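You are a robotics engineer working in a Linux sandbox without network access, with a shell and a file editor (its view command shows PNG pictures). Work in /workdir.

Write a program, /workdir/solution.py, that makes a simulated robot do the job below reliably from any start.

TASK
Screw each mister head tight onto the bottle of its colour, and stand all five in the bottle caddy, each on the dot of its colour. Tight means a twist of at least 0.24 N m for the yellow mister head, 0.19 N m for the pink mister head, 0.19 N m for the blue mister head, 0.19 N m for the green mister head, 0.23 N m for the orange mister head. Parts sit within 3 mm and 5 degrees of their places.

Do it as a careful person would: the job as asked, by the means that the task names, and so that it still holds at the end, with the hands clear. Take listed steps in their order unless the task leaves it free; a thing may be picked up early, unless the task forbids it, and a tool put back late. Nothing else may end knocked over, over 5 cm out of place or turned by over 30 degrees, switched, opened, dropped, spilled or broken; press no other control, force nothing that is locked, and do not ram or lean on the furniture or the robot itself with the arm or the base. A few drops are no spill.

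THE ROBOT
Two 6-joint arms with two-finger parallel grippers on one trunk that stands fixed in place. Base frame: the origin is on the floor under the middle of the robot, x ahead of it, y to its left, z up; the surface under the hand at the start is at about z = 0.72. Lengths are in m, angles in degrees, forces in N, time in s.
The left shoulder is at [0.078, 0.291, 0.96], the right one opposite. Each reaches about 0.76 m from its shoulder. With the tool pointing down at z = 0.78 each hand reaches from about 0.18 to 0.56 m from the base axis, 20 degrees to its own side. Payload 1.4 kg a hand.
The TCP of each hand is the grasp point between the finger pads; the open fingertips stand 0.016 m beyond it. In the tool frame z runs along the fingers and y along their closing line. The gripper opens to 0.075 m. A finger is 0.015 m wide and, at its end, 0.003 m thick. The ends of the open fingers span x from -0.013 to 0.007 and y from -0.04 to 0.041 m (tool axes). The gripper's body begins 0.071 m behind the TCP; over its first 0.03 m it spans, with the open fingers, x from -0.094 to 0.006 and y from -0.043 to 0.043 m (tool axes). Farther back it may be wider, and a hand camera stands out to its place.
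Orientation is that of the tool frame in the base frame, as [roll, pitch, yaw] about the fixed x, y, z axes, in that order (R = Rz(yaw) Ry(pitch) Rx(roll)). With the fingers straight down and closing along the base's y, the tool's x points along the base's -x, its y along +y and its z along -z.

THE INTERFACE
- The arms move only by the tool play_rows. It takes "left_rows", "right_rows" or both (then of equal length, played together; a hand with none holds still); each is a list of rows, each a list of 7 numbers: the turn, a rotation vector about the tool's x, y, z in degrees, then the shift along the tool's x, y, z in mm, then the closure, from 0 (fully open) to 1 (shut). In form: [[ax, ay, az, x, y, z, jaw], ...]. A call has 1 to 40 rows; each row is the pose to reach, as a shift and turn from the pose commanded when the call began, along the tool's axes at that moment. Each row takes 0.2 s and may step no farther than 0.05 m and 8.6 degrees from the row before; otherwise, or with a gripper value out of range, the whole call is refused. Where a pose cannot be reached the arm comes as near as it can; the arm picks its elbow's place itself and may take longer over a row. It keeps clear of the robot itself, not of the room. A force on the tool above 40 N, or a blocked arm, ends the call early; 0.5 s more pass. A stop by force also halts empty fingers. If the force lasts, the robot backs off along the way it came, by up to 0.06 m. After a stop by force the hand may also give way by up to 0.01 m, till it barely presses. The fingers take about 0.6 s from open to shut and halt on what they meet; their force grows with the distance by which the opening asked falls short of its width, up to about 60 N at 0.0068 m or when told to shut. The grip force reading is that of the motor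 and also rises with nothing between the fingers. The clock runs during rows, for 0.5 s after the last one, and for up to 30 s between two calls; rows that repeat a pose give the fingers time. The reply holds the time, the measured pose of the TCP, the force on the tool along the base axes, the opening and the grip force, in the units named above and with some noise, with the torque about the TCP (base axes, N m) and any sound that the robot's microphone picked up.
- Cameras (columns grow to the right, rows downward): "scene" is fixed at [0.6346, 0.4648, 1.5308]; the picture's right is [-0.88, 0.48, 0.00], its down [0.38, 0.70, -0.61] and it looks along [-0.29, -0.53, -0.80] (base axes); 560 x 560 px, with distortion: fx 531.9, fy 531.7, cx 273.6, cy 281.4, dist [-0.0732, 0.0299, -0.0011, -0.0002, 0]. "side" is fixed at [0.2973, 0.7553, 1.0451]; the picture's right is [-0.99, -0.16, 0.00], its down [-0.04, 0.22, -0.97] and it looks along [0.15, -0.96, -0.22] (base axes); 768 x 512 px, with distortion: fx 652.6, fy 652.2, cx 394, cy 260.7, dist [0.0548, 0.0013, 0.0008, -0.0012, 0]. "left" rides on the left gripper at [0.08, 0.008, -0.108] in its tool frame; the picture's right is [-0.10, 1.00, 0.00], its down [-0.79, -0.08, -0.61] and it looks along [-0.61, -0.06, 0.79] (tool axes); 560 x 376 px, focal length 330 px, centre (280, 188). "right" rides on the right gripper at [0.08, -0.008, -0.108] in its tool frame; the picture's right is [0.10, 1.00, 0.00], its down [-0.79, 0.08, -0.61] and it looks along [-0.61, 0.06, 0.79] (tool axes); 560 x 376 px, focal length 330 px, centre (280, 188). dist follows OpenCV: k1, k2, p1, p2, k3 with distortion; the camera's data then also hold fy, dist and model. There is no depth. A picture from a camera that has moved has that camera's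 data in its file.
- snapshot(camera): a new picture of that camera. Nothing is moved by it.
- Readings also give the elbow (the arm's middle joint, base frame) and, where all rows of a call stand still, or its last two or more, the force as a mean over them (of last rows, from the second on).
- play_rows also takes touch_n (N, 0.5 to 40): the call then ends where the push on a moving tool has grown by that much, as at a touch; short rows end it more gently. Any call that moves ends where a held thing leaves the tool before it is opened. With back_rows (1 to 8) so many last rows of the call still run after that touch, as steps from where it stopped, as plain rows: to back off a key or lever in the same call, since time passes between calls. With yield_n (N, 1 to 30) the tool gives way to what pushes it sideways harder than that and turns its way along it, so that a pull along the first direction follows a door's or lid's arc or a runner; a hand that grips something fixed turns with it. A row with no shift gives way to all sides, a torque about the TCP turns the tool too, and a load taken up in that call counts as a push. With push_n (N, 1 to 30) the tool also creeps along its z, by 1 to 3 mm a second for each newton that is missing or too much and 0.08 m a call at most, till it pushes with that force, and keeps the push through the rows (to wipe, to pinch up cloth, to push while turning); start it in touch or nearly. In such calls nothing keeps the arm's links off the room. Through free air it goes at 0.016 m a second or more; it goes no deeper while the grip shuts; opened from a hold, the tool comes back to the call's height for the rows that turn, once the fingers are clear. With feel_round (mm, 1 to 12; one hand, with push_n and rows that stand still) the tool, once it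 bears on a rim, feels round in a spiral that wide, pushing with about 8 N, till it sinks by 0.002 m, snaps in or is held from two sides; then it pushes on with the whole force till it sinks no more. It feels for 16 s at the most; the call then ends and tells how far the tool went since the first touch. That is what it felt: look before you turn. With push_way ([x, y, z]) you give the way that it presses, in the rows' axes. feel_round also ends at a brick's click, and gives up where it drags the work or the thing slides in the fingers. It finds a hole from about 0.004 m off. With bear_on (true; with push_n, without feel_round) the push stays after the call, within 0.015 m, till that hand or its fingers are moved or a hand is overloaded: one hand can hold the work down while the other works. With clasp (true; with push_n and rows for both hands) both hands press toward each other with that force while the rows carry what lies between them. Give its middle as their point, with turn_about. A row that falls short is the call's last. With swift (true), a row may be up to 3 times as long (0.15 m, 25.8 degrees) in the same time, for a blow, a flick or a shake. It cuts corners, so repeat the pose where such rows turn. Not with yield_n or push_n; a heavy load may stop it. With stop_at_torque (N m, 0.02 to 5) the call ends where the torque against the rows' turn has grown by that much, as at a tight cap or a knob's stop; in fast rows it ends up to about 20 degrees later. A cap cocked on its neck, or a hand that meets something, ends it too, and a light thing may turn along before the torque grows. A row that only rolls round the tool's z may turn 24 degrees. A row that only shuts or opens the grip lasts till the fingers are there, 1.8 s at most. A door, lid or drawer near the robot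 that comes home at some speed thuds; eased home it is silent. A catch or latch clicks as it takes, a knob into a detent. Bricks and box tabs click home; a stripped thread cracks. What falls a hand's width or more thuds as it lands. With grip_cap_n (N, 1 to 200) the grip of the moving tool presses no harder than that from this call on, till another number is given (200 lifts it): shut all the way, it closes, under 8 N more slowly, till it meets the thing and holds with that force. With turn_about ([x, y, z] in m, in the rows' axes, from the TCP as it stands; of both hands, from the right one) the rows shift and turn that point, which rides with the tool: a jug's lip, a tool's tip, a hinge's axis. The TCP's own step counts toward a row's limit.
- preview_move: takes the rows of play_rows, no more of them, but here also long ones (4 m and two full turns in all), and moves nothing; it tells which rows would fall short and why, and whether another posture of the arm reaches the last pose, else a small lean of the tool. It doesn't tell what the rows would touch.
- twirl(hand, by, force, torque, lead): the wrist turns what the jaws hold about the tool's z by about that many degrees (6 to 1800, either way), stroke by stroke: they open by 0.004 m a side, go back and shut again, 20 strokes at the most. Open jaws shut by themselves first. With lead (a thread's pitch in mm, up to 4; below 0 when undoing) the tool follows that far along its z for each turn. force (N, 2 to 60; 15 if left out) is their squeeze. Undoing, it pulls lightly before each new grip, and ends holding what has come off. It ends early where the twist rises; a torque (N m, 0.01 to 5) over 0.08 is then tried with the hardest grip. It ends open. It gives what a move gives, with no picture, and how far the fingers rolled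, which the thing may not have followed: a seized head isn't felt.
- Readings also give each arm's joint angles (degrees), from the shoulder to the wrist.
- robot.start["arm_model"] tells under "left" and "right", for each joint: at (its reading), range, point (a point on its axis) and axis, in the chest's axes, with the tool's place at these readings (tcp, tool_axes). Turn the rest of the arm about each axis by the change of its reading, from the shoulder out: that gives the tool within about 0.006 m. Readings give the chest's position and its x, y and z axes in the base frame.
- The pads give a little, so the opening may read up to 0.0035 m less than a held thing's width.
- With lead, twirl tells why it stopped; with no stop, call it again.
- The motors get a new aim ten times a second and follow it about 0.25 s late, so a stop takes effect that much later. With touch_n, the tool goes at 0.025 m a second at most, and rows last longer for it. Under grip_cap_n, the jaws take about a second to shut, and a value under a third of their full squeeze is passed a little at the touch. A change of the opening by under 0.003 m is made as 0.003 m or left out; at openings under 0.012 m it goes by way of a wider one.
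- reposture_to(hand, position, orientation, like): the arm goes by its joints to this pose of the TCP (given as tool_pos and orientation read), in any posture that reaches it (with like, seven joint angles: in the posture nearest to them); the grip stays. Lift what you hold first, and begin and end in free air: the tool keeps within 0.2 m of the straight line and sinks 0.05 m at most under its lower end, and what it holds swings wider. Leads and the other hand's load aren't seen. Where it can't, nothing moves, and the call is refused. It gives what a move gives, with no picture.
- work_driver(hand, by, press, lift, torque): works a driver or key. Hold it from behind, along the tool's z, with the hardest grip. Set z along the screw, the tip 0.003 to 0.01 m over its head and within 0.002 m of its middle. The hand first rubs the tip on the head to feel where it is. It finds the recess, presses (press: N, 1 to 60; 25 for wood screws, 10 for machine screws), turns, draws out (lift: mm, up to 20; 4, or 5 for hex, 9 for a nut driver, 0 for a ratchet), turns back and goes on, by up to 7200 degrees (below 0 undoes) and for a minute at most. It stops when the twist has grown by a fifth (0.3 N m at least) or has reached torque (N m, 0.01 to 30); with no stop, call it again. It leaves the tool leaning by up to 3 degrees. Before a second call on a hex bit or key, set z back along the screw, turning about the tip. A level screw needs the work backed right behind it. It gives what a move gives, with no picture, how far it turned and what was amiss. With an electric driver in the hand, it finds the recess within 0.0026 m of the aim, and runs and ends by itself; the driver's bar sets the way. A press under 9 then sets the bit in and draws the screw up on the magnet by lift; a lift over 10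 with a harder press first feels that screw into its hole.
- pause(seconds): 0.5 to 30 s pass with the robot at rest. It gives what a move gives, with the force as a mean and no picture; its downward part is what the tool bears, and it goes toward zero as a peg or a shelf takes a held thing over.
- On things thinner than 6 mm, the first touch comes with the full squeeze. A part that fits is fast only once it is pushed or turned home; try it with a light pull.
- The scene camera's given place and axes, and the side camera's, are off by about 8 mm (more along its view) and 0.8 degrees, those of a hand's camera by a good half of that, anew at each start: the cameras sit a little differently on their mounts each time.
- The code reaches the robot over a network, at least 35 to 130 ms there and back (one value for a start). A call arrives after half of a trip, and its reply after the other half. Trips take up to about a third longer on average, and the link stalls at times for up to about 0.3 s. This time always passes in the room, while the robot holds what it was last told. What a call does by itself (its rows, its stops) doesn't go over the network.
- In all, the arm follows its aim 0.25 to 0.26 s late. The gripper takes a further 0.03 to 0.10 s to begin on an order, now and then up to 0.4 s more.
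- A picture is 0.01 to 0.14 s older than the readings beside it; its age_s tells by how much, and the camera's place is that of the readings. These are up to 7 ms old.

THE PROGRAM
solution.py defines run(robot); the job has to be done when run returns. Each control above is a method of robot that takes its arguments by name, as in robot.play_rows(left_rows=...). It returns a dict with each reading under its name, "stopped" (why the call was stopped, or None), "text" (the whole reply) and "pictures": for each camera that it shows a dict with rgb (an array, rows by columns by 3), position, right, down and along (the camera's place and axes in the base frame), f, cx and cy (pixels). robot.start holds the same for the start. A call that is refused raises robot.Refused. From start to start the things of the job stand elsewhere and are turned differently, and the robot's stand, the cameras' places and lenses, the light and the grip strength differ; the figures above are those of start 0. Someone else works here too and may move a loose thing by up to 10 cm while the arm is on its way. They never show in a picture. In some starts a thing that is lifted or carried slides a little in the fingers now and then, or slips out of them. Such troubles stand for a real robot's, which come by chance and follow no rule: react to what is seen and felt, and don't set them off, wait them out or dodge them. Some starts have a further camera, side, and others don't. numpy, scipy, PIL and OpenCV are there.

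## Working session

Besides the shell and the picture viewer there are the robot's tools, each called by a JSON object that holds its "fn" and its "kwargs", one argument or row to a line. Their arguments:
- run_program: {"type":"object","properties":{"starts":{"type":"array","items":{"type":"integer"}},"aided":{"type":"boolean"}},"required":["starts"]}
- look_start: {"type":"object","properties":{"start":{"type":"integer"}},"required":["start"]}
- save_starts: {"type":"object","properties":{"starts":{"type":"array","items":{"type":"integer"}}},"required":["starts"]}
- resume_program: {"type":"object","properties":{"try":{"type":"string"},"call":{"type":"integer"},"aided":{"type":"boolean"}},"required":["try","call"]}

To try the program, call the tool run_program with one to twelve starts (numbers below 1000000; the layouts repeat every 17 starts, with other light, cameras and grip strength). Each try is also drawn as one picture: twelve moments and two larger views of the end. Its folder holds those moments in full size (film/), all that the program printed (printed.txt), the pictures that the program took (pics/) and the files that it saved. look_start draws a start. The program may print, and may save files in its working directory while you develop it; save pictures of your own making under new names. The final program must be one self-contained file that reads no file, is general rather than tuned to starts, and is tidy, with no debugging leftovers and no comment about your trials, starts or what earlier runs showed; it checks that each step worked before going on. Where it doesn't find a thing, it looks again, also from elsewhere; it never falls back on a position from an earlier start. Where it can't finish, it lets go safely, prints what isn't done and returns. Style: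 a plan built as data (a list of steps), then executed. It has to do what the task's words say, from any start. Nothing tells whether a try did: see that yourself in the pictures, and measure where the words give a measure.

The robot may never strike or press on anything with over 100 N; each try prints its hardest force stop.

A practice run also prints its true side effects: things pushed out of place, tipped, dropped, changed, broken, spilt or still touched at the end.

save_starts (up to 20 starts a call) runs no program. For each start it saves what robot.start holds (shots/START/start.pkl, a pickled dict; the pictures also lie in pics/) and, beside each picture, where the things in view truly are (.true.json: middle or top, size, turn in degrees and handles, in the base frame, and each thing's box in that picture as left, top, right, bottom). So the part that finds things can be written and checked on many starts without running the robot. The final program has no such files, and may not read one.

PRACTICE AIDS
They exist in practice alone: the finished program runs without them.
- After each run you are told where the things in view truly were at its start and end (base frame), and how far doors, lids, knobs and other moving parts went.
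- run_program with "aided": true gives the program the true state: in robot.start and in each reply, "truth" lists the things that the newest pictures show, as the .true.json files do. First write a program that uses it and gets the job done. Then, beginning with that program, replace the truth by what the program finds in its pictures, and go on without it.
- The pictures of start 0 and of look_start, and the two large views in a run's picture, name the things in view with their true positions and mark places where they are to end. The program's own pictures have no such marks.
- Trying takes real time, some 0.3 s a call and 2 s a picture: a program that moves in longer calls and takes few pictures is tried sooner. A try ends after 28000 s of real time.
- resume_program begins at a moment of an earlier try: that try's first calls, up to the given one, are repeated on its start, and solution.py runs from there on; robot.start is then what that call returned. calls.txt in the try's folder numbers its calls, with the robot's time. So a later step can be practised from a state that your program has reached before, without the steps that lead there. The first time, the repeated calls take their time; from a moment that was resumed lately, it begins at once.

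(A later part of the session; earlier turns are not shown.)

```bash
cd /workdir; ls; ls src tools; wc -l src/* tools/*; cat src/a_geometry.py src/b_shapes.py
```

```text
e1.py
e2.py
e3.py
e4.py
e5.py
e6.py
e7.py
e8.py
e9.py
out
pics
runs
shots
solution.py
src
start0
tools
src:
a_geometry.py
b_shapes.py
c_vision.py
d_arm.py
e_world.py

tools:
air.py
body.py
design.py
dev.py
dog.py
exp.py
fake.py
fake2.py
fitmodel.py
kin0.py
lib.py
mk.sh
mont.py
ortho.py
pba.py
see.py
sfm.py
shapefit.py
sv.py
t1.py
t2.py
t3.py
t4.py
t5.py
t6.py
viz.py
wrap.py
zs.py
   126 src/a_geometry.py
   181 src/b_shapes.py
   349 src/c_vision.py
   197 src/d_arm.py
   131 src/e_world.py
    34 tools/air.py
    13 tools/body.py
    55 tools/design.py
    51 tools/dev.py
     3 tools/dog.py
    56 tools/exp.py
    19 tools/fake.py
    24 tools/fake2.py
    42 tools/fitmodel.py
    17 tools/kin0.py
    81 tools/lib.py
     5 tools/mk.sh
    10 tools/mont.py
    12 tools/ortho.py
    90 tools/pba.py
   100 tools/see.py
    78 tools/sfm.py
    75 tools/shapefit.py
     7 tools/sv.py
     6 tools/t1.py
    17 tools/t2.py
    23 tools/t3.py
    20 tools/t4.py
    28 tools/t5.py
     6 tools/t6.py
    27 tools/viz.py
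    22 tools/wrap.py
     6 tools/zs.py
  1911 total
"""Screws five mister heads onto their bottles and stands them on their dots in the caddy.

The hand cameras find everything by fitting small 3-D models to their pictures; the first pictures also
calibrate the arms. Each bottle is brought to a free spot that both arms reach and gets its head there.
One hand then holds it while the other turns the head tight, and it is set on its dot by sight.
Lengths are in m (shapes in mm), angles in degrees; a pose is a 4 x 4 matrix in the base frame.
"""
import itertools
import math
from collections import Counter, namedtuple

import cv2
import numpy as np
from numpy.linalg import inv, norm
from scipy.spatial import ConvexHull
from scipy.spatial.transform import Rotation

TABLE = 0.72
TIGHT = {"yellow": 0.24, "pink": 0.19, "blue": 0.19, "green": 0.19, "orange": 0.23}


class Trouble(Exception):
    """A step did not work out; `redo` names the step of that colour from which to take it up again."""

    def __init__(self, why, redo=None):
        super().__init__(why)
        self.redo = redo


# ---------------------------------------------------------------- poses and kinematics

X, Y, Z = range(3)
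DOWN = np.diag([-1.0, 1, -1, 1])
JOINT_MIN = np.array([-148, -88, 24, -88, 2, -118.0])
JOINT_MAX = np.array([173, 118, 175, 88, 178, 118.0])


def turn(axis, degrees):
    angle, i, j = np.radians(degrees), (axis + 1) % 3, (axis + 2) % 3
    pose = np.zeros(np.shape(angle) + (4, 4)) + np.eye(4)
    pose[..., i, i] = pose[..., j, j] = np.cos(angle)
    pose[..., j, i], pose[..., i, j] = np.sin(angle), -np.sin(angle)
    return pose


def shift(x=0.0, y=0.0, z=0.0):
    offset = np.stack(np.broadcast_arrays(x, y, z), -1)
    pose = np.zeros(offset.shape[:-1] + (4, 4)) + np.eye(4)
    pose[..., :3, 3] = offset
    return pose


def make_pose(position, rotation):
    pose = shift(*position)
    pose[:3, :3] = rotation.as_matrix()
    return pose


def moved(pose, step):
    """The pose after a step: a shift and a rotation vector about its own origin, both in outer axes."""
    rotation = Rotation.from_rotvec(step[3:], degrees=True) * Rotation.from_matrix(pose[:3, :3])
    return make_pose(pose[:3, 3] + step[:3], rotation)


def step_between(a, b):
    """The step that `moved` needs to take pose a to pose b."""
    rotation = Rotation.from_matrix(b[..., :3, :3] @ np.swapaxes(a[..., :3, :3], -1, -2))
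    return np.concatenate([b[..., :3, 3] - a[..., :3, 3], rotation.as_rotvec(degrees=True)], -1)


def apply(pose, points):
    return points @ np.swapaxes(pose[..., :3, :3], -1, -2) + pose[..., None, :3, 3]


def yaw_of(pose):
    return np.degrees(np.arctan2(pose[..., 1, 0], pose[..., 0, 0]))


def tilt_of(pose):
    return math.degrees(math.acos(np.clip(pose[2, 2], -1, 1)))


def wrap(degrees):
    return (degrees + 180) % 360 - 180


def standing(xy, yaw=0.0, z=TABLE):
    return shift(xy[0], xy[1], z) @ turn(Z, yaw)


def pointing(heading, pitch=0.0):
    """Tool orientation: fingers down, then pitched forward toward the heading."""
    return turn(Z, heading) @ turn(Y, -np.asarray(pitch, float)) @ DOWN


def link_poses(side, joints):
    """Upper arm, forearm, wrist and tool for joint angles of shape (..., 6); side is 1 on the left."""
    q = np.moveaxis(joints, -1, 0)
    upper = shift(0.06, 0.3 * side, 0.96) @ turn(Z, -side * q[0]) @ shift(x=0.02) @ turn(Y, q[1])
    fore = upper @ shift(z=0.264) @ turn(Y, q[2] - 90)
    wrist = fore @ shift(0.245, 0, 0.06) @ turn(Y, q[3] - 90)
    hand = wrist @ shift(z=-0.074) @ turn(X, side * (q[4] - 90)) @ turn(Z, side * q[5])
    return upper, fore, wrist, hand @ DOWN @ shift(0.044, 0, 0.1663)


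def solve_joints(side, tool):
    """Joint angles for tool poses; beyond its reach the arm comes out straight, which is out of range."""
    hand = tool @ shift(-0.044, 0, -0.1663) @ DOWN
    x, y, z = np.moveaxis(hand[..., :3, 3] - [0.06, 0.3 * side, 0.96], -1, 0)
    swing = np.arctan2(y, x)
    m = turn(Z, -np.degrees(swing)) @ hand
    pitch = np.arctan2(m[..., 0, 2], m[..., 2, 2])
    out, up = np.hypot(x, y) - 0.02 + 0.074 * np.sin(pitch), z + 0.074 * np.cos(pitch)
    span, upper, fore = np.hypot(out, up), 0.264, math.hypot(0.245, 0.06)
    lift = np.arccos(np.clip((span**2 + upper**2 - fore**2) / (2 * upper * span), -1, 1))
    bend = np.arccos(np.clip((span**2 - upper**2 - fore**2) / (2 * upper * fore), -1, 1))
    shoulder, elbow = np.arctan2(out, up) - lift, bend + math.atan2(0.06, 0.245)
    lean, roll = np.arcsin(np.clip(m[..., 1, 2], -1, 1)), np.arctan2(m[..., 1, 0], m[..., 1, 1])
    return np.degrees(np.stack([-side * swing, shoulder, elbow, pitch - shoulder - elbow + np.pi,
                                np.pi / 2 - side * lean, side * roll], -1))


def joint_margin(joints):
    return np.minimum(joints - JOINT_MIN, JOINT_MAX - joints).min(-1)


# ---------------------------------------------------------------- shapes

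CELL_PITCH = 0.068
CELLS = [(i * CELL_PITCH, j * CELL_PITCH / 2) for j in (1, -1) for i in (-1, 0, 1)]
CADDY_FLOOR = 0.0035
COLLAR_IN_STAND = 0.0815    # height of a head's collar over the table while it waits in its stand
COLLAR_RESTING = 0.0825     # and over the bottle's foot, before and after it is screwed down
COLLAR_TIGHT = 0.0777
TUBE = 0.066


class Part:
    """A convex piece of a thing. Without a colour it only hides; a hollow one only has an outline."""

    def __init__(self, points_mm, colour=None, hollow=False):
        self.points, self.colour, self.hollow = np.array(points_mm, float) / 1000, colour, hollow
        self.planes = np.unique(ConvexHull(self.points).equations.round(6), axis=0)
        self.centre = self.points.mean(0)
        self.radius = norm(self.points - self.centre, axis=1).max()

    def depth(self, eye, rays):
        """How far along each unit ray from the eye the part begins."""
        depth = np.full(len(rays), np.inf)
        to_centre = self.centre - eye
        near = np.nonzero(to_centre @ to_centre - np.maximum(rays @ to_centre, 0) ** 2 < self.radius**2)[0]
        if len(near) and not self.hollow:
            slope = rays[near] @ self.planes[:, :3].T + 1e-12
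            reach = -(self.planes[:, :3] @ eye + self.planes[:, 3]) / slope
            enter = np.where(slope < 0, reach, -np.inf).max(1)
            leave = np.where(slope > 0, reach, np.inf).min(1)
            depth[near] = np.where((enter < leave) & (leave > 0), enter, np.inf)
        return depth


# parts are what the cameras see; blocks (middle, half sizes, corner radius) and balls are for keeping clear.
Shape = namedtuple("Shape", "parts blocks balls")


def lathe(profile, sides=32):
    angle = np.arange(sides) * 2 * np.pi / sides
    return np.vstack([np.c_[r * np.cos(angle), r * np.sin(angle), np.full(sides, z)] for r, z in profile])


def box(xs, ys, zs):
    return np.array(list(itertools.product(xs, ys, zs)), float)


def chain(a, b, radius, count):
    return [[*point, radius] for point in np.linspace(a, b, count)]


def make_shape(parts, blocks_mm, balls_mm):
    return Shape(parts, np.reshape(blocks_mm, (-1, 7)) / 1000, np.reshape(balls_mm, (-1, 4)) / 1000)


def bottle_shape(colour):
    """Origin in the middle of the foot."""
    parts = [Part(lathe([(25.5, 0), (26.5, 2), (26.7, 6), (28.5, 20), (29, 34.7)]), "white"),
             Part(lathe([(29, 34.7), (29, 45.7)]), colour),
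             Part(lathe([(29, 45.7), (29, 48.4), (28.4, 50.3), (22, 57), (16.5, 63.6)]), "white"),
             Part(lathe([(16.6, 63.6), (14.5, 77.4)]), "white"),
             Part(lathe([(11.8, 77.4), (11.8, 91.6)]), "white")]
    balls = [[0, 0, 30, 29], [0, 0, 66, 17], [0, 0, 82, 13]]
    balls += [[*point, 8] for point in lathe([(20, 8), (21, 48)], 8)]
    return make_shape(parts, [[0, 0, 28, 29, 29, 28, 29], [0, 0, 74, 16, 16, 18, 16]], balls)


def head_shape(colour, lift=0.0):
    """Origin on the axis, `lift` below the collar; the nozzle points along x."""
    x, z = np.array([(-20.9, 33.3), (-17.3, 45.2), (-14.7, 47.2), (0.1, 49.3), (12.8, 50.7), (34.6, 48.6),
                     (35, 35.7), (-10.4, 25.6)]).T
    shroud = [np.c_[x - bevel * np.sign(x - 5), np.full(8, y), z - bevel * np.sign(z - 40)]
              for y, bevel in ((-9.5, 0.8), (9.5, 0.8), (-8, 0), (8, 0))]
    trigger = [box(xs, (-4.8, 4.8), (z,)) for xs, z in (((15.7, 27.2), 32), ((32,), 15), ((33.4, 37.9), -1.9))]
    pieces = [(lathe([(15, 0), (15.3, 2), (15.3, 13.5), (13.7, 16.9)]), colour),
              (lathe([(10, 16.9), (10, 32)], 16), "white"),
              (np.vstack(shroud), "white"),
              (lathe([(6.1, 34.8), (6.1, 43.7), (4.6, 45.2)], 16)[:, ::-1] + [0, 0, 42.1], colour),
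              (np.vstack(trigger), colour)]
    up = np.array([0, 0, 1000 * lift])
    blocks = np.array([[0, 0, 16, 15.5, 15.5, 16, 15.5], [12, 0, 40, 33.5, 9.5, 11.5, 4], [27, 0, 15, 11, 5, 17, 2]])
    balls = np.array(chain([-12, 0, 41], [38, 0, 41], 11, 6) + chain([24, 0, 26], [35, 0, 2], 6, 4)
                     + chain([0, 0, -63], [0, 0, -10], 3, 6) + [[0, 0, 10, 17]])
    blocks[:, :3] += up
    balls[:, :3] += up
    return make_shape([Part(points + up, hue) for points, hue in pieces], blocks, balls)


def mister_shape(colour, collar):
    """A bottle with its head on."""
    bottle, head = bottle_shape(colour), head_shape(colour, collar)
    return Shape(bottle.parts[:-1] + head.parts, np.vstack([bottle.blocks, head.blocks]),
                 np.vstack([bottle.balls, head.balls]))


def caddy_shape(cells):
    """Origin under the middle, x along the long side; cells gives each colour's place."""
    arc = np.radians(np.arange(0, 91, 15))
    corner = np.c_[90.3 + 14 * np.cos(arc), 56.2 + 14 * np.sin(arc), np.ones(len(arc))]
    shell = [corner * [i, j, z] for i in (1, -1) for j in (1, -1) for z in (1, 39.3)]
    parts = [Part(lathe([(22.2, 3.8), (22.2, 3.9)]) + [1000 * x, 1000 * y, 0], colour)
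             for colour, (x, y) in cells.items()]
    parts += [Part(box((x - 1.2, x + 1.2), (-67, 67), (0, 38))) for x in (-101, -34, 34, 101)]
    parts += [Part(box((-101, 101), (y - 1.2, y + 1.2), (0, 38))) for y in (-67, 0, 67)]
    parts.append(Part(np.vstack(shell), "grey", hollow=True))
    return make_shape(parts, [0, 0, 20, 104, 70, 20, 14], [])


def finger_part():
    """The finger on the tool's +y side, with its pad at y = 0."""
    return Part(np.vstack([box((-14, 8), (-1, 4), (17,)), box((-94, 12), (-1, 26), (-62,))]))


def hand_balls(opening):
    """Balls round the hand, in the tool frame; those of the finger ends come first."""
    tips, rest = [], chain([-44, 0, -166], [-44, 0, -110], 33, 3) + chain([-10, 0, -128], [75, 0, -128], 9, 5)
    rest.append([95, 0, -128, 21])
    for x in (-78, -44, -10):
        rest += chain([x, -32, -82], [x, 32, -82], 21, 3)
    for side in (-1, 1):
        y = side * 500 * opening
        tips += [[-3, y + side * 2, 7, 10], [-6, y + side * 3, -8, 12]]
        for out, back, z, radius, count in ((6, -24, -26, 13, 2), (10, -44, -45, 14, 3), (11, -84, -61, 14, 5)):
            rest += chain([-4, y + side * out, z], [back, y + side * out, z], radius, count)
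    return np.array(tips + rest) / 1000


FINGER = finger_part()
LINK_BALLS = [np.array(balls) / 1000 for balls in (chain([0, 0, 130], [0, 0, 264], 40, 3),
                                                  chain([0, 0, 50], [245, 0, 60], 42, 6),
                                                  [[45, 0, -25, 40], [60, 0, -74, 42]])]
POST = np.array([[0, 0, 48, 10, 10, 48, 10], [0, 0, 5, 44, 44, 5, 44]]) / 1000
TRUNK = np.array([[-90, 0, 430, 250, 440, 430, 10], [0, 0, 1200, 50, 50, 400, 20]]) / 1000


def block_distance(blocks, points):
    """Distance from points (..., 3) to the nearest of some upright blocks with rounded corners."""
    over = abs(points[..., None, :] - blocks[:, :3]) - blocks[:, 3:6]
    x, y = over[..., 0] + blocks[:, 6], over[..., 1] + blocks[:, 6]
    side = np.hypot(np.maximum(x, 0), np.maximum(y, 0)) + np.minimum(np.maximum(x, y), 0) - blocks[:, 6]
    outside = np.hypot(np.maximum(side, 0), np.maximum(over[..., 2], 0))
    return (outside + np.minimum(np.maximum(side, over[..., 2]), 0)).min(-1)


def placed_balls(pose, balls):
    centres = apply(pose, balls[:, :3])
    return np.concatenate([centres, np.broadcast_to(balls[:, 3:], centres.shape[:-1] + (1,))], -1)


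def ball_distance(balls, others):
    """The least gap between sets of balls (..., n, 4) and one other set (m, 4)."""
    a, b = balls[..., :3], others[:, :3]
    squares = (a**2).sum(-1)[..., None] + (b**2).sum(-1) - 2 * a @ b.T
    return (np.sqrt(np.maximum(squares, 0)) - balls[..., 3:] - others[:, 3]).min((-1, -2))


# How far a thing may be from where it is believed to be, as a step (shift and rotation vector).
ON_TABLE = np.array([0.01, 0.01, 1e-5, 0.01, 0.01, 10])
PERCHED = np.array([0.01, 0.01, 0.001, 1.5, 1.5, 10])
IN_HAND = np.array([0.003, 0.003, 0.003, 2.5, 2.5, 2.5])


class Thing:
    """A bottle, head, mister (the two joined) or the caddy."""

    def __init__(self, kind, colour, shape, pose, slack=ON_TABLE):
        self.kind, self.colour, self.shape, self.pose, self.slack = kind, colour, shape, pose, slack
        self.holder = None

    def __str__(self):
        return f"the {self.colour} {self.kind}" if self.colour else f"the {self.kind}"

    @property
    def xy(self):
        return self.pose[:2, 3]

    @property
    def hues(self):
        return sorted({part.colour for part in self.shape.parts} & set(TIGHT))
```

```bash
cd /workdir; cat src/c_vision.py
```

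```text
# ---------------------------------------------------------------- seeing

# Hue, its tolerance and the least saturation of each colour in a white-balanced picture.
HUES = {"yellow": (54, 12, 0.5), "pink": (326, 22, 0.22), "blue": (212, 22, 0.45), "green": (125, 35, 0.4),
        "orange": (22, 7, 0.72)}
WORK_AREA = np.array([[0.18, -0.4], [0.76, 0.42]])
CALIBRATION_SLACK = np.array([2.0] * 6 + [0.004] * 3 + [0.5] * 3)    # joint offsets, then the camera's mount
PLAY_SLACK = np.array([0.12, 0.15, 0.15, 0.2, 0.3, 0.2])            # of the joints, from picture to picture
MATCHED = 0.5

# Each point of the thing should appear on the line through its pixel that is square to its normal.
Sighting = namedtuple("Sighting", "view thing points pixels normals spread")


def ramp(value, zero, one):
    return np.clip((value - zero) / (one - zero), 0, 1)


def white_point(pictures):
    pixels = np.concatenate([rgb[::3, ::3].reshape(-1, 3) for rgb in pictures]).astype(np.float32)
    pixels = pixels[pixels.max(1) < 250]
    darkest = pixels.min(1)
    return np.median(pixels[darkest >= np.percentile(darkest, 93)], 0)


class View:
    """One picture of a hand camera, with the state of the arms when it was taken."""

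    def __init__(self, arm, picture, other_arm):
        self.arm, self.rgb, self.focal = arm, picture["rgb"], picture["f"]
        self.size = np.array(self.rgb.shape[1::-1])
        self.middle = np.array([picture["cx"], picture["cy"]]) - 0.5
        self.joints = solve_joints(arm.side, camera_pose(picture) @ inv(arm.given_mount))
        self.play, self.opening = np.zeros(6), arm.opening
        self.other_balls = other_arm.balls(other_arm.joints(), loaded=False)
        self.update()

    def update(self):
        self.tool = link_poses(self.arm.side, self.joints + self.arm.offsets + self.play)[-1]
        self.camera = self.tool @ self.arm.mount
        self.to_camera, self.eye = inv(self.camera), self.camera[:3, 3]

    def develop(self):
        """Rates each pixel for each colour."""
        self.image = cv2.GaussianBlur(self.rgb.astype(np.float32), (0, 0), 0.7) / self.arm.white
        hue, saturation, value = cv2.split(cv2.cvtColor(self.image, cv2.COLOR_RGB2HSV))
        self.maps = {colour: ramp(abs(wrap(hue - middle)), 1.4 * width, 0.6 * width)
                     * ramp(saturation, least - 0.12, least + 0.12) * ramp(value, 0.12, 0.25)
                     for colour, (middle, width, least) in HUES.items()}
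        self.maps["white"] = ramp(saturation, 0.4, 0.15) * ramp(value, 0.3, 0.5)
        self.maps["grey"] = ramp(saturation, 0.5, 0.25) * ramp(value, 0.7, 0.55)

    def project(self, points):
        local = apply(self.to_camera, points)
        return local[:, :2] / np.maximum(local[:, 2:], 0.01) * self.focal + self.middle

    def rays(self, pixels):
        rays = np.c_[(pixels - self.middle) / self.focal, np.ones(len(pixels))] @ self.camera[:3, :3].T
        return rays / norm(rays, axis=1, keepdims=True)

    def on_plane(self, pixel, z):
        ray = self.rays(np.array([pixel]))[0]
        return self.eye + ray * (z - self.eye[2]) / min(ray[2], -0.05)

    def shows(self, part, pose):
        x, y, z = apply(self.to_camera @ pose, part.centre[None])[0]
        return z > 0.03 and (np.abs([x, y]) - 1.5 * part.radius < z * self.size / 2 / self.focal).all()

    def fingers(self):
        return [(FINGER, self.tool @ np.diag([1, side, 1, 1]) @ shift(y=self.opening / 2)) for side in (1, -1)]

    def paint(self, canvas, part, pose, value, corner=(0, 0)):
        pixels = np.clip(self.project(apply(pose, part.points)) - corner, -4000, 4000)
        cv2.fillConvexPoly(canvas, cv2.convexHull((pixels * 8).round().astype(np.int32)), value, shift=3)

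    def open_to(self, position, others=()):
        """The pixels where neither the robot nor the other things stand in front of that position."""
        mask, distance = np.ones(self.size[::-1], np.float32), norm(position - self.eye)
        parts = [(part, thing.pose) for thing in others for part in thing.shape.parts if not part.hollow]
        nearer = [(part, pose) for part, pose in parts
                  if self.shows(part, pose) and norm(apply(pose, part.centre[None]) - self.eye) < distance]
        for part, pose in self.fingers() + nearer:
            self.paint(mask, part, pose, 0)
        centres, radii = self.other_balls[:, :3], self.other_balls[:, 3]
        for (x, y, z), radius in zip(apply(self.to_camera, centres), radii):
            if 0.03 < z and math.hypot(x, y, z) < distance:
                pixel = np.array([x, y]) / z * self.focal + self.middle
                cv2.circle(mask, pixel.round().astype(int).tolist(), int(1.1 * radius / z * self.focal), 0, -1)
        return mask


def camera_pose(picture):
    axes = np.array([picture["right"], picture["down"], picture["along"]]).T
    return make_pose(picture["position"], Rotation.from_matrix(axes))


def cut(image, corner, size):
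    """A window of the image, zero where it overhangs."""
    move = np.float32([[1, 0, -corner[0]], [0, 1, -corner[1]]])
    return cv2.warpAffine(image, move, tuple(size.tolist()), flags=cv2.INTER_NEAREST)


def match(view, shape, pose, hue, mask, reach):
    """Slides a drawing of the shape over the picture.

    Returns the best score (0 to 1), the middle of the coloured parts and the pixel where it fits;
    the score is None where too little of them would be in view.
    """
    coloured = [part for part in shape.parts if part.colour == hue]
    point = np.mean([part.centre for part in coloured], 0)
    pixel = view.project(apply(pose, point[None]))[0]
    if not any(view.shows(part, pose) for part in coloured):
        return None, point, pixel
    drawn = np.vstack([part.points for part in shape.parts if part.colour in (hue, "white")])
    pixels = np.clip(view.project(apply(pose, drawn)), -100, view.size + 100)
    corner = pixels.min(0).astype(int) - 8
    size = pixels.max(0).astype(int) + 9 - corner
    drawing, eye_height = np.zeros(size[::-1], np.uint8), (inv(pose) @ view.camera)[2, 3]
    for part in sorted(shape.parts, key=lambda part: -abs(part.centre[2] - eye_height)):
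        if part.colour in (hue, "white", None):
            view.paint(drawing, part, pose, {hue: 1, "white": 2, None: 0}[part.colour], corner)
    window = cv2.dilate((drawing > 0).astype(np.uint8), np.ones((15, 15)))
    visible, colour, white = (cut(image, corner - reach, size + 2 * reach)
                              for image in (mask, view.maps[hue], view.maps["white"]))

    def overlap(image, stencil):
        return cv2.matchTemplate(image * visible, stencil.astype(np.float32), cv2.TM_CCORR)

    expected, enough = overlap(1, drawing == 1), max(40, 0.4 * (drawing == 1).sum())
    score = 2 * overlap(colour, drawing == 1) / (expected + overlap(colour, window) + 1)
    score *= 0.3 + 0.7 * (overlap(white, drawing == 2) + 1) / (overlap(1, drawing == 2) + 1)
    score[expected < enough] = 0
    row, column = np.unravel_index(score.argmax(), score.shape)
    if score[row, column] < MATCHED and expected[reach, reach] < 1.5 * enough:
        return None, point, pixel
    return float(score[row, column]), point, pixel + [column - reach, row - reach]


def candidates(view, thing, near=None):
    """Upright poses, with their scores, in which the thing would explain a patch of its colour."""
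    patches = (view.maps[thing.colour] > 0.5).astype(np.uint8)
    _, _, stats, middles = cv2.connectedComponentsWithStats(cv2.dilate(patches, np.ones((3, 3))))
    z = TABLE + (COLLAR_IN_STAND if thing.kind == "head" else 0)
    anchor = next(part for part in thing.shape.parts if part.colour == thing.colour).centre[2]
    found = []
    for index in 1 + np.argsort(-stats[1:, cv2.CC_STAT_AREA])[:8]:
        seed = view.on_plane(middles[index], z + anchor)
        scale = view.focal / norm(seed - view.eye)
        inside = (WORK_AREA[0] < seed[:2]).all() and (seed[:2] < WORK_AREA[1]).all()
        if not inside or not 8e-5 < stats[index, cv2.CC_STAT_AREA] / scale**2 < 3e-3:
            continue
        if near is not None and norm(seed[:2] - near) > 0.18:
            continue
        mask, xy = view.open_to(seed), seed[:2]
        yaws, reach = [0] if thing.kind == "bottle" else range(0, 360, 20), int(0.03 * scale) + 4
        for _ in range(2):
            tries = [(match(view, thing.shape, standing(xy, yaw, z), thing.colour, mask, reach), yaw)
                     for yaw in yaws]
            (score, point, pixel), yaw = max(tries, key=lambda entry: entry[0][0] or 0)
            if (score or 0) < 0.3:
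                break
            xy = view.on_plane(pixel, z + point[2])[:2] - apply(turn(Z, yaw), point[None])[0, :2]
            yaws, reach = [0] if thing.kind == "bottle" else yaw + np.arange(-12, 13, 6), 6
        else:
            found.append((score, standing(xy, yaw, z)))
    return found


def caddy_candidate(view, hues):
    """The best fit of the caddy's grid to dots of these colours: score, pose and the cell of each colour."""
    grain = 0.004
    xs, ys = (np.arange(low, high, grain) for low, high in WORK_AREA.T)
    ground = np.stack(np.broadcast_arrays(xs[:, None], ys, TABLE + CADDY_FLOOR), -1)
    pixels = view.project(ground.reshape(-1, 3)).reshape(len(xs), len(ys), 2).astype(np.float32)
    radius = np.hypot(*np.mgrid[-8:9, -8:9]) * grain
    disc, ring = radius < 0.021, (radius > 0.025) & (radius < 0.033)
    kernel = np.float32(disc / disc.sum() - ring / ring.sum())
    dots = np.array([cv2.filter2D(cv2.remap(view.maps[hue], pixels, None, cv2.INTER_LINEAR), -1, kernel)
                     for hue in hues])
    dots = np.pad(np.sqrt(np.maximum(dots, 0)), ((0, 0), (20, 20), (20, 20)))
    best = (-1, None, None)
    for yaw in range(-180, 0, 3):
        offsets = (np.array(CELLS) @ turn(Z, yaw)[:2, :2].T / grain).round().astype(int) + 20
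        layers = np.array([dots[:, i:i + len(xs), j:j + len(ys)] for i, j in offsets])
        score = layers.max(0).mean(0)
        i, j = np.unravel_index(score.argmax(), score.shape)
        cells = {hue: CELLS[k] for hue, k in zip(hues, layers[:, :, i, j].argmax(0))}
        if score[i, j] > best[0] and len(set(cells.values())) == len(hues):
            best = (score[i, j], standing((xs[i], ys[j]), yaw), cells)
    return best


def colour_sightings(view, things, reach):
    """Where the coloured parts of the things appear, within reach pixels of where they are expected."""
    sightings = []
    for thing in things:
        mask = view.open_to(thing.pose[:3, 3], [other for other in things if other is not thing])
        for hue in thing.hues:
            score, point, pixel = match(view, thing.shape, thing.pose, hue, mask, reach)
            if (score or 0) > MATCHED:
                sightings.append(Sighting(view, thing, np.tile(point, (2, 1)), np.tile(pixel, (2, 1)),
                                          np.eye(2), 2.0))
    return sightings


def part_outline(view, part, pose):
    """Points every few pixels round the part's silhouette: on the part, in the picture, and the normals."""
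    world = apply(pose, part.points)
    pixels, depth = view.project(world), apply(view.to_camera, world)[:, 2]
    a = cv2.convexHull(pixels.astype(np.float32), returnPoints=False).ravel()
    b = np.roll(a, -1)
    sides = pixels[b] - pixels[a]
    lengths = norm(sides, axis=1)
    ends = np.cumsum(lengths)
    along = np.arange(2, ends[-1] if depth.min() > 0.02 else 0, 4)
    i = np.searchsorted(ends, along)
    a, b, t = a[i], b[i], (along - ends[i]) / lengths[i] + 1
    t = (t * depth[a] / (t * depth[a] + (1 - t) * depth[b]))[:, None]
    points = part.points[a] * (1 - t) + part.points[b] * t
    spots, normals = view.project(apply(pose, points)), sides[i, ::-1] * [1, -1] / lengths[i, None]
    normals *= np.sign(((spots - pixels.mean(0)) * normals).sum(1))[:, None]
    return np.c_[points, spots, normals][((spots > 4) & (spots < view.size - 5)).all(1)]


def find_edges(view, colour, pixels, normals, reach):
    """How far along each normal the colour really ends, and whether a clear edge was found."""
    offsets = np.arange(-reach - 4, reach + 4.01, 0.5)
    probes = (pixels[:, None] + normals[:, None] * offsets[:, None]).astype(np.float32)
    profile, rgb = (cv2.remap(image, probes, None, cv2.INTER_LINEAR, borderMode=cv2.BORDER_REPLICATE)
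                    for image in (view.maps[colour], view.image))
    drop = cv2.filter2D(profile, -1, np.float32([[0.2] * 5 + [0] * 3 + [-0.2] * 5]))
    contrast = norm(np.roll(rgb, -2, 1) - np.roll(rgb, 2, 1), axis=2)
    rows = np.arange(len(pixels))
    k = (drop * (1 - 0.25 * abs(offsets) / reach) * (abs(offsets) <= reach)).argmax(1)
    clear = drop[rows, k] > 0.45
    nearby = np.clip(k[:, None] + np.arange(-3, 4), 3, len(offsets) - 4)
    k = nearby[rows, contrast[rows[:, None], nearby].argmax(1)]
    before, peak, after = (contrast[rows, k + d] for d in (-1, 0, 1))
    fraction = 0.25 * (before - after) / np.minimum(before - 2 * peak + after, -1e-6)
    return offsets[k] + fraction, clear & (peak >= before) & (peak >= after)


def edge_sightings(view, things, fitted, reach):
    """Where the visible outlines of the fitted things appear; all things may hide them."""
    entries = [(part, thing.pose, thing) for thing in things for part in thing.shape.parts
               if view.shows(part, thing.pose)] + [(part, pose, None) for part, pose in view.fingers()]
    outlines = {k: part_outline(view, part, pose) for k, (part, pose, thing) in enumerate(entries)
                if thing in fitted and part.colour}
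    if not sum(map(len, outlines.values())):
        return []
    own = np.concatenate([np.full(len(outline), k) for k, outline in outlines.items()])
    points, pixels, normals = np.split(np.vstack(list(outlines.values())), [3, 5], axis=1)
    distance = np.concatenate([norm(apply(entries[k][1], outline[:, :3]) - view.eye, axis=1)
                               for k, outline in outlines.items()])
    rays = view.rays(np.vstack([pixels + side * normals for side in (-1.5, 1, 3)]))
    depths = [part.depth((inv(pose) @ view.camera)[:3, 3], rays @ pose[:3, :3]) for part, pose, _ in entries]
    towards = view.other_balls[:, :3] - view.eye
    ahead = rays @ towards.T
    hit = (ahead > 0) & ((towards**2).sum(1) - ahead**2 < view.other_balls[:, 3] ** 2)
    depths = np.array(depths + [np.where(hit, ahead, 9.0).min(1)])
    first, depth = depths.argmin(0).reshape(3, -1), depths.min(0).reshape(3, -1)
    colours = np.array([part.colour or "" for part, _, _ in entries] + [""])
    owners = np.array([id(thing) for _, _, thing in entries] + [0])
    hollow = np.array([part.hollow for part, _, _ in entries])
    usable = np.where(hollow[own], (owners[first[0]] == owners[own]) | (depth[0] > distance), first[0] == own)
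    usable &= ((colours[first[1:]] != colours[own]) & (depth[1:] > distance - 0.004)).all(0)
    for colour in np.unique(colours[own[usable]]):
        chosen = np.nonzero(usable & (colours[own] == colour))[0]
        offset, usable[chosen] = find_edges(view, colour, pixels[chosen], normals[chosen], reach)
        pixels[chosen] += normals[chosen] * offset[:, None]
    groups = [(thing, usable & (owners[own] == id(thing))) for thing in fitted]
    return [Sighting(view, thing, points[group], pixels[group], normals[group], 1.5)
            for thing, group in groups if group.sum() >= 8]


def camera_slopes(view):
    """The camera's step for a unit change of each joint and of each number of its mount."""
    tools = link_poses(view.arm.side, view.joints + view.arm.offsets + view.play + 0.01 * np.eye(6))[-1]
    by_joints = step_between(view.camera, tools @ view.arm.mount).T / 0.01
    return np.c_[by_joints, np.kron(np.eye(2), view.tool[:3, :3])]


def adjust(sightings, believed, tolerance, calibrate):
    """One robust least-squares step on the things' poses, the views' play and, if asked, the calibration."""
    views = list(dict.fromkeys(sighting.view for sighting in sightings))
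    things = list(dict.fromkeys(sighting.thing for sighting in sightings))
    arms = list(dict.fromkeys(view.arm for view in views)) if calibrate else []
    priors = ([(view, view.play, PLAY_SLACK) for view in views]
              + [(thing, step_between(believed[thing], thing.pose), thing.slack) for thing in things]
              + [(arm, arm.calibration, CALIBRATION_SLACK) for arm in arms])
    if not priors:
        return
    owners, values, slacks = zip(*priors)
    ends = np.cumsum([len(slack) for slack in slacks])
    span = {owner: slice(end - len(slack), end) for owner, slack, end in zip(owners, slacks, ends)}
    scale = np.concatenate(slacks)
    normal, gradient = np.eye(len(scale)), np.concatenate(values) / scale
    slopes = {view: camera_slopes(view) for view in views}
    for view, thing, points, pixels, normals, spread in sightings:
        world = apply(thing.pose, points)
        local = apply(view.to_camera, world)
        error = ((view.project(world) - pixels) * normals).sum(1)
        pull = np.c_[normals, -(normals * local[:, :2]).sum(1) / local[:, 2]] * view.focal / local[:, 2:]
        pull = pull @ view.camera[:3, :3].T
        by_camera = -np.c_[pull, np.radians(np.cross(world - view.eye, pull))] @ slopes[view]
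        rows = np.zeros((len(error), len(scale)))
        rows[:, span[thing]] = np.c_[pull, np.radians(np.cross(world - thing.pose[:3, 3], pull))]
        rows[:, span[view]] = by_camera[:, :6]
        if calibrate:
            rows[:, span[view.arm]] = by_camera
        rows *= scale
        weight = 1 / (1 + (error / tolerance) ** 2) / spread**2
        normal += rows.T @ (rows * weight[:, None])
        gradient += rows.T @ (error * weight)
    step = -np.linalg.solve(normal, gradient) * scale
    for arm in arms:
        arm.calibration = arm.calibration + step[span[arm]]
    for thing in things:
        thing.pose = moved(thing.pose, step[span[thing]])
    for view in views:
        view.play = view.play + step[span[view]]


def fit(views, things, reaches, calibrate=False):
    """Fits the things to the views, by colour first and then by outline; returns those that were seen well."""
    believed = {thing: thing.pose for thing in things}

    def settle(sightings, tolerances):
        for tolerance in tolerances:
            adjust(sightings, believed, tolerance, calibrate)
            for view in views:
                view.update()

    for reach in reaches:
        sightings = [sighting for view in views for sighting in colour_sightings(view, things, reach)]
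        settle(sightings, (reach, reach / 3, 3))
    fitted = {sighting.thing for sighting in sightings}
    for reach in (7, 5, 3, 3):
        sightings = [sighting for view in views for sighting in edge_sightings(view, things, fitted, reach)]
        settle(sightings, (reach / 2, reach / 3))
    edges = Counter()
    for view, thing, points, pixels, normals, _ in sightings:
        edges[thing] += (abs(((view.project(apply(thing.pose, points)) - pixels) * normals).sum(1)) < 1.2).sum()
    seen = {thing for thing in fitted if edges[thing] >= 20}
    for thing in set(things) - seen:
        thing.pose = believed[thing]
    return seen
```

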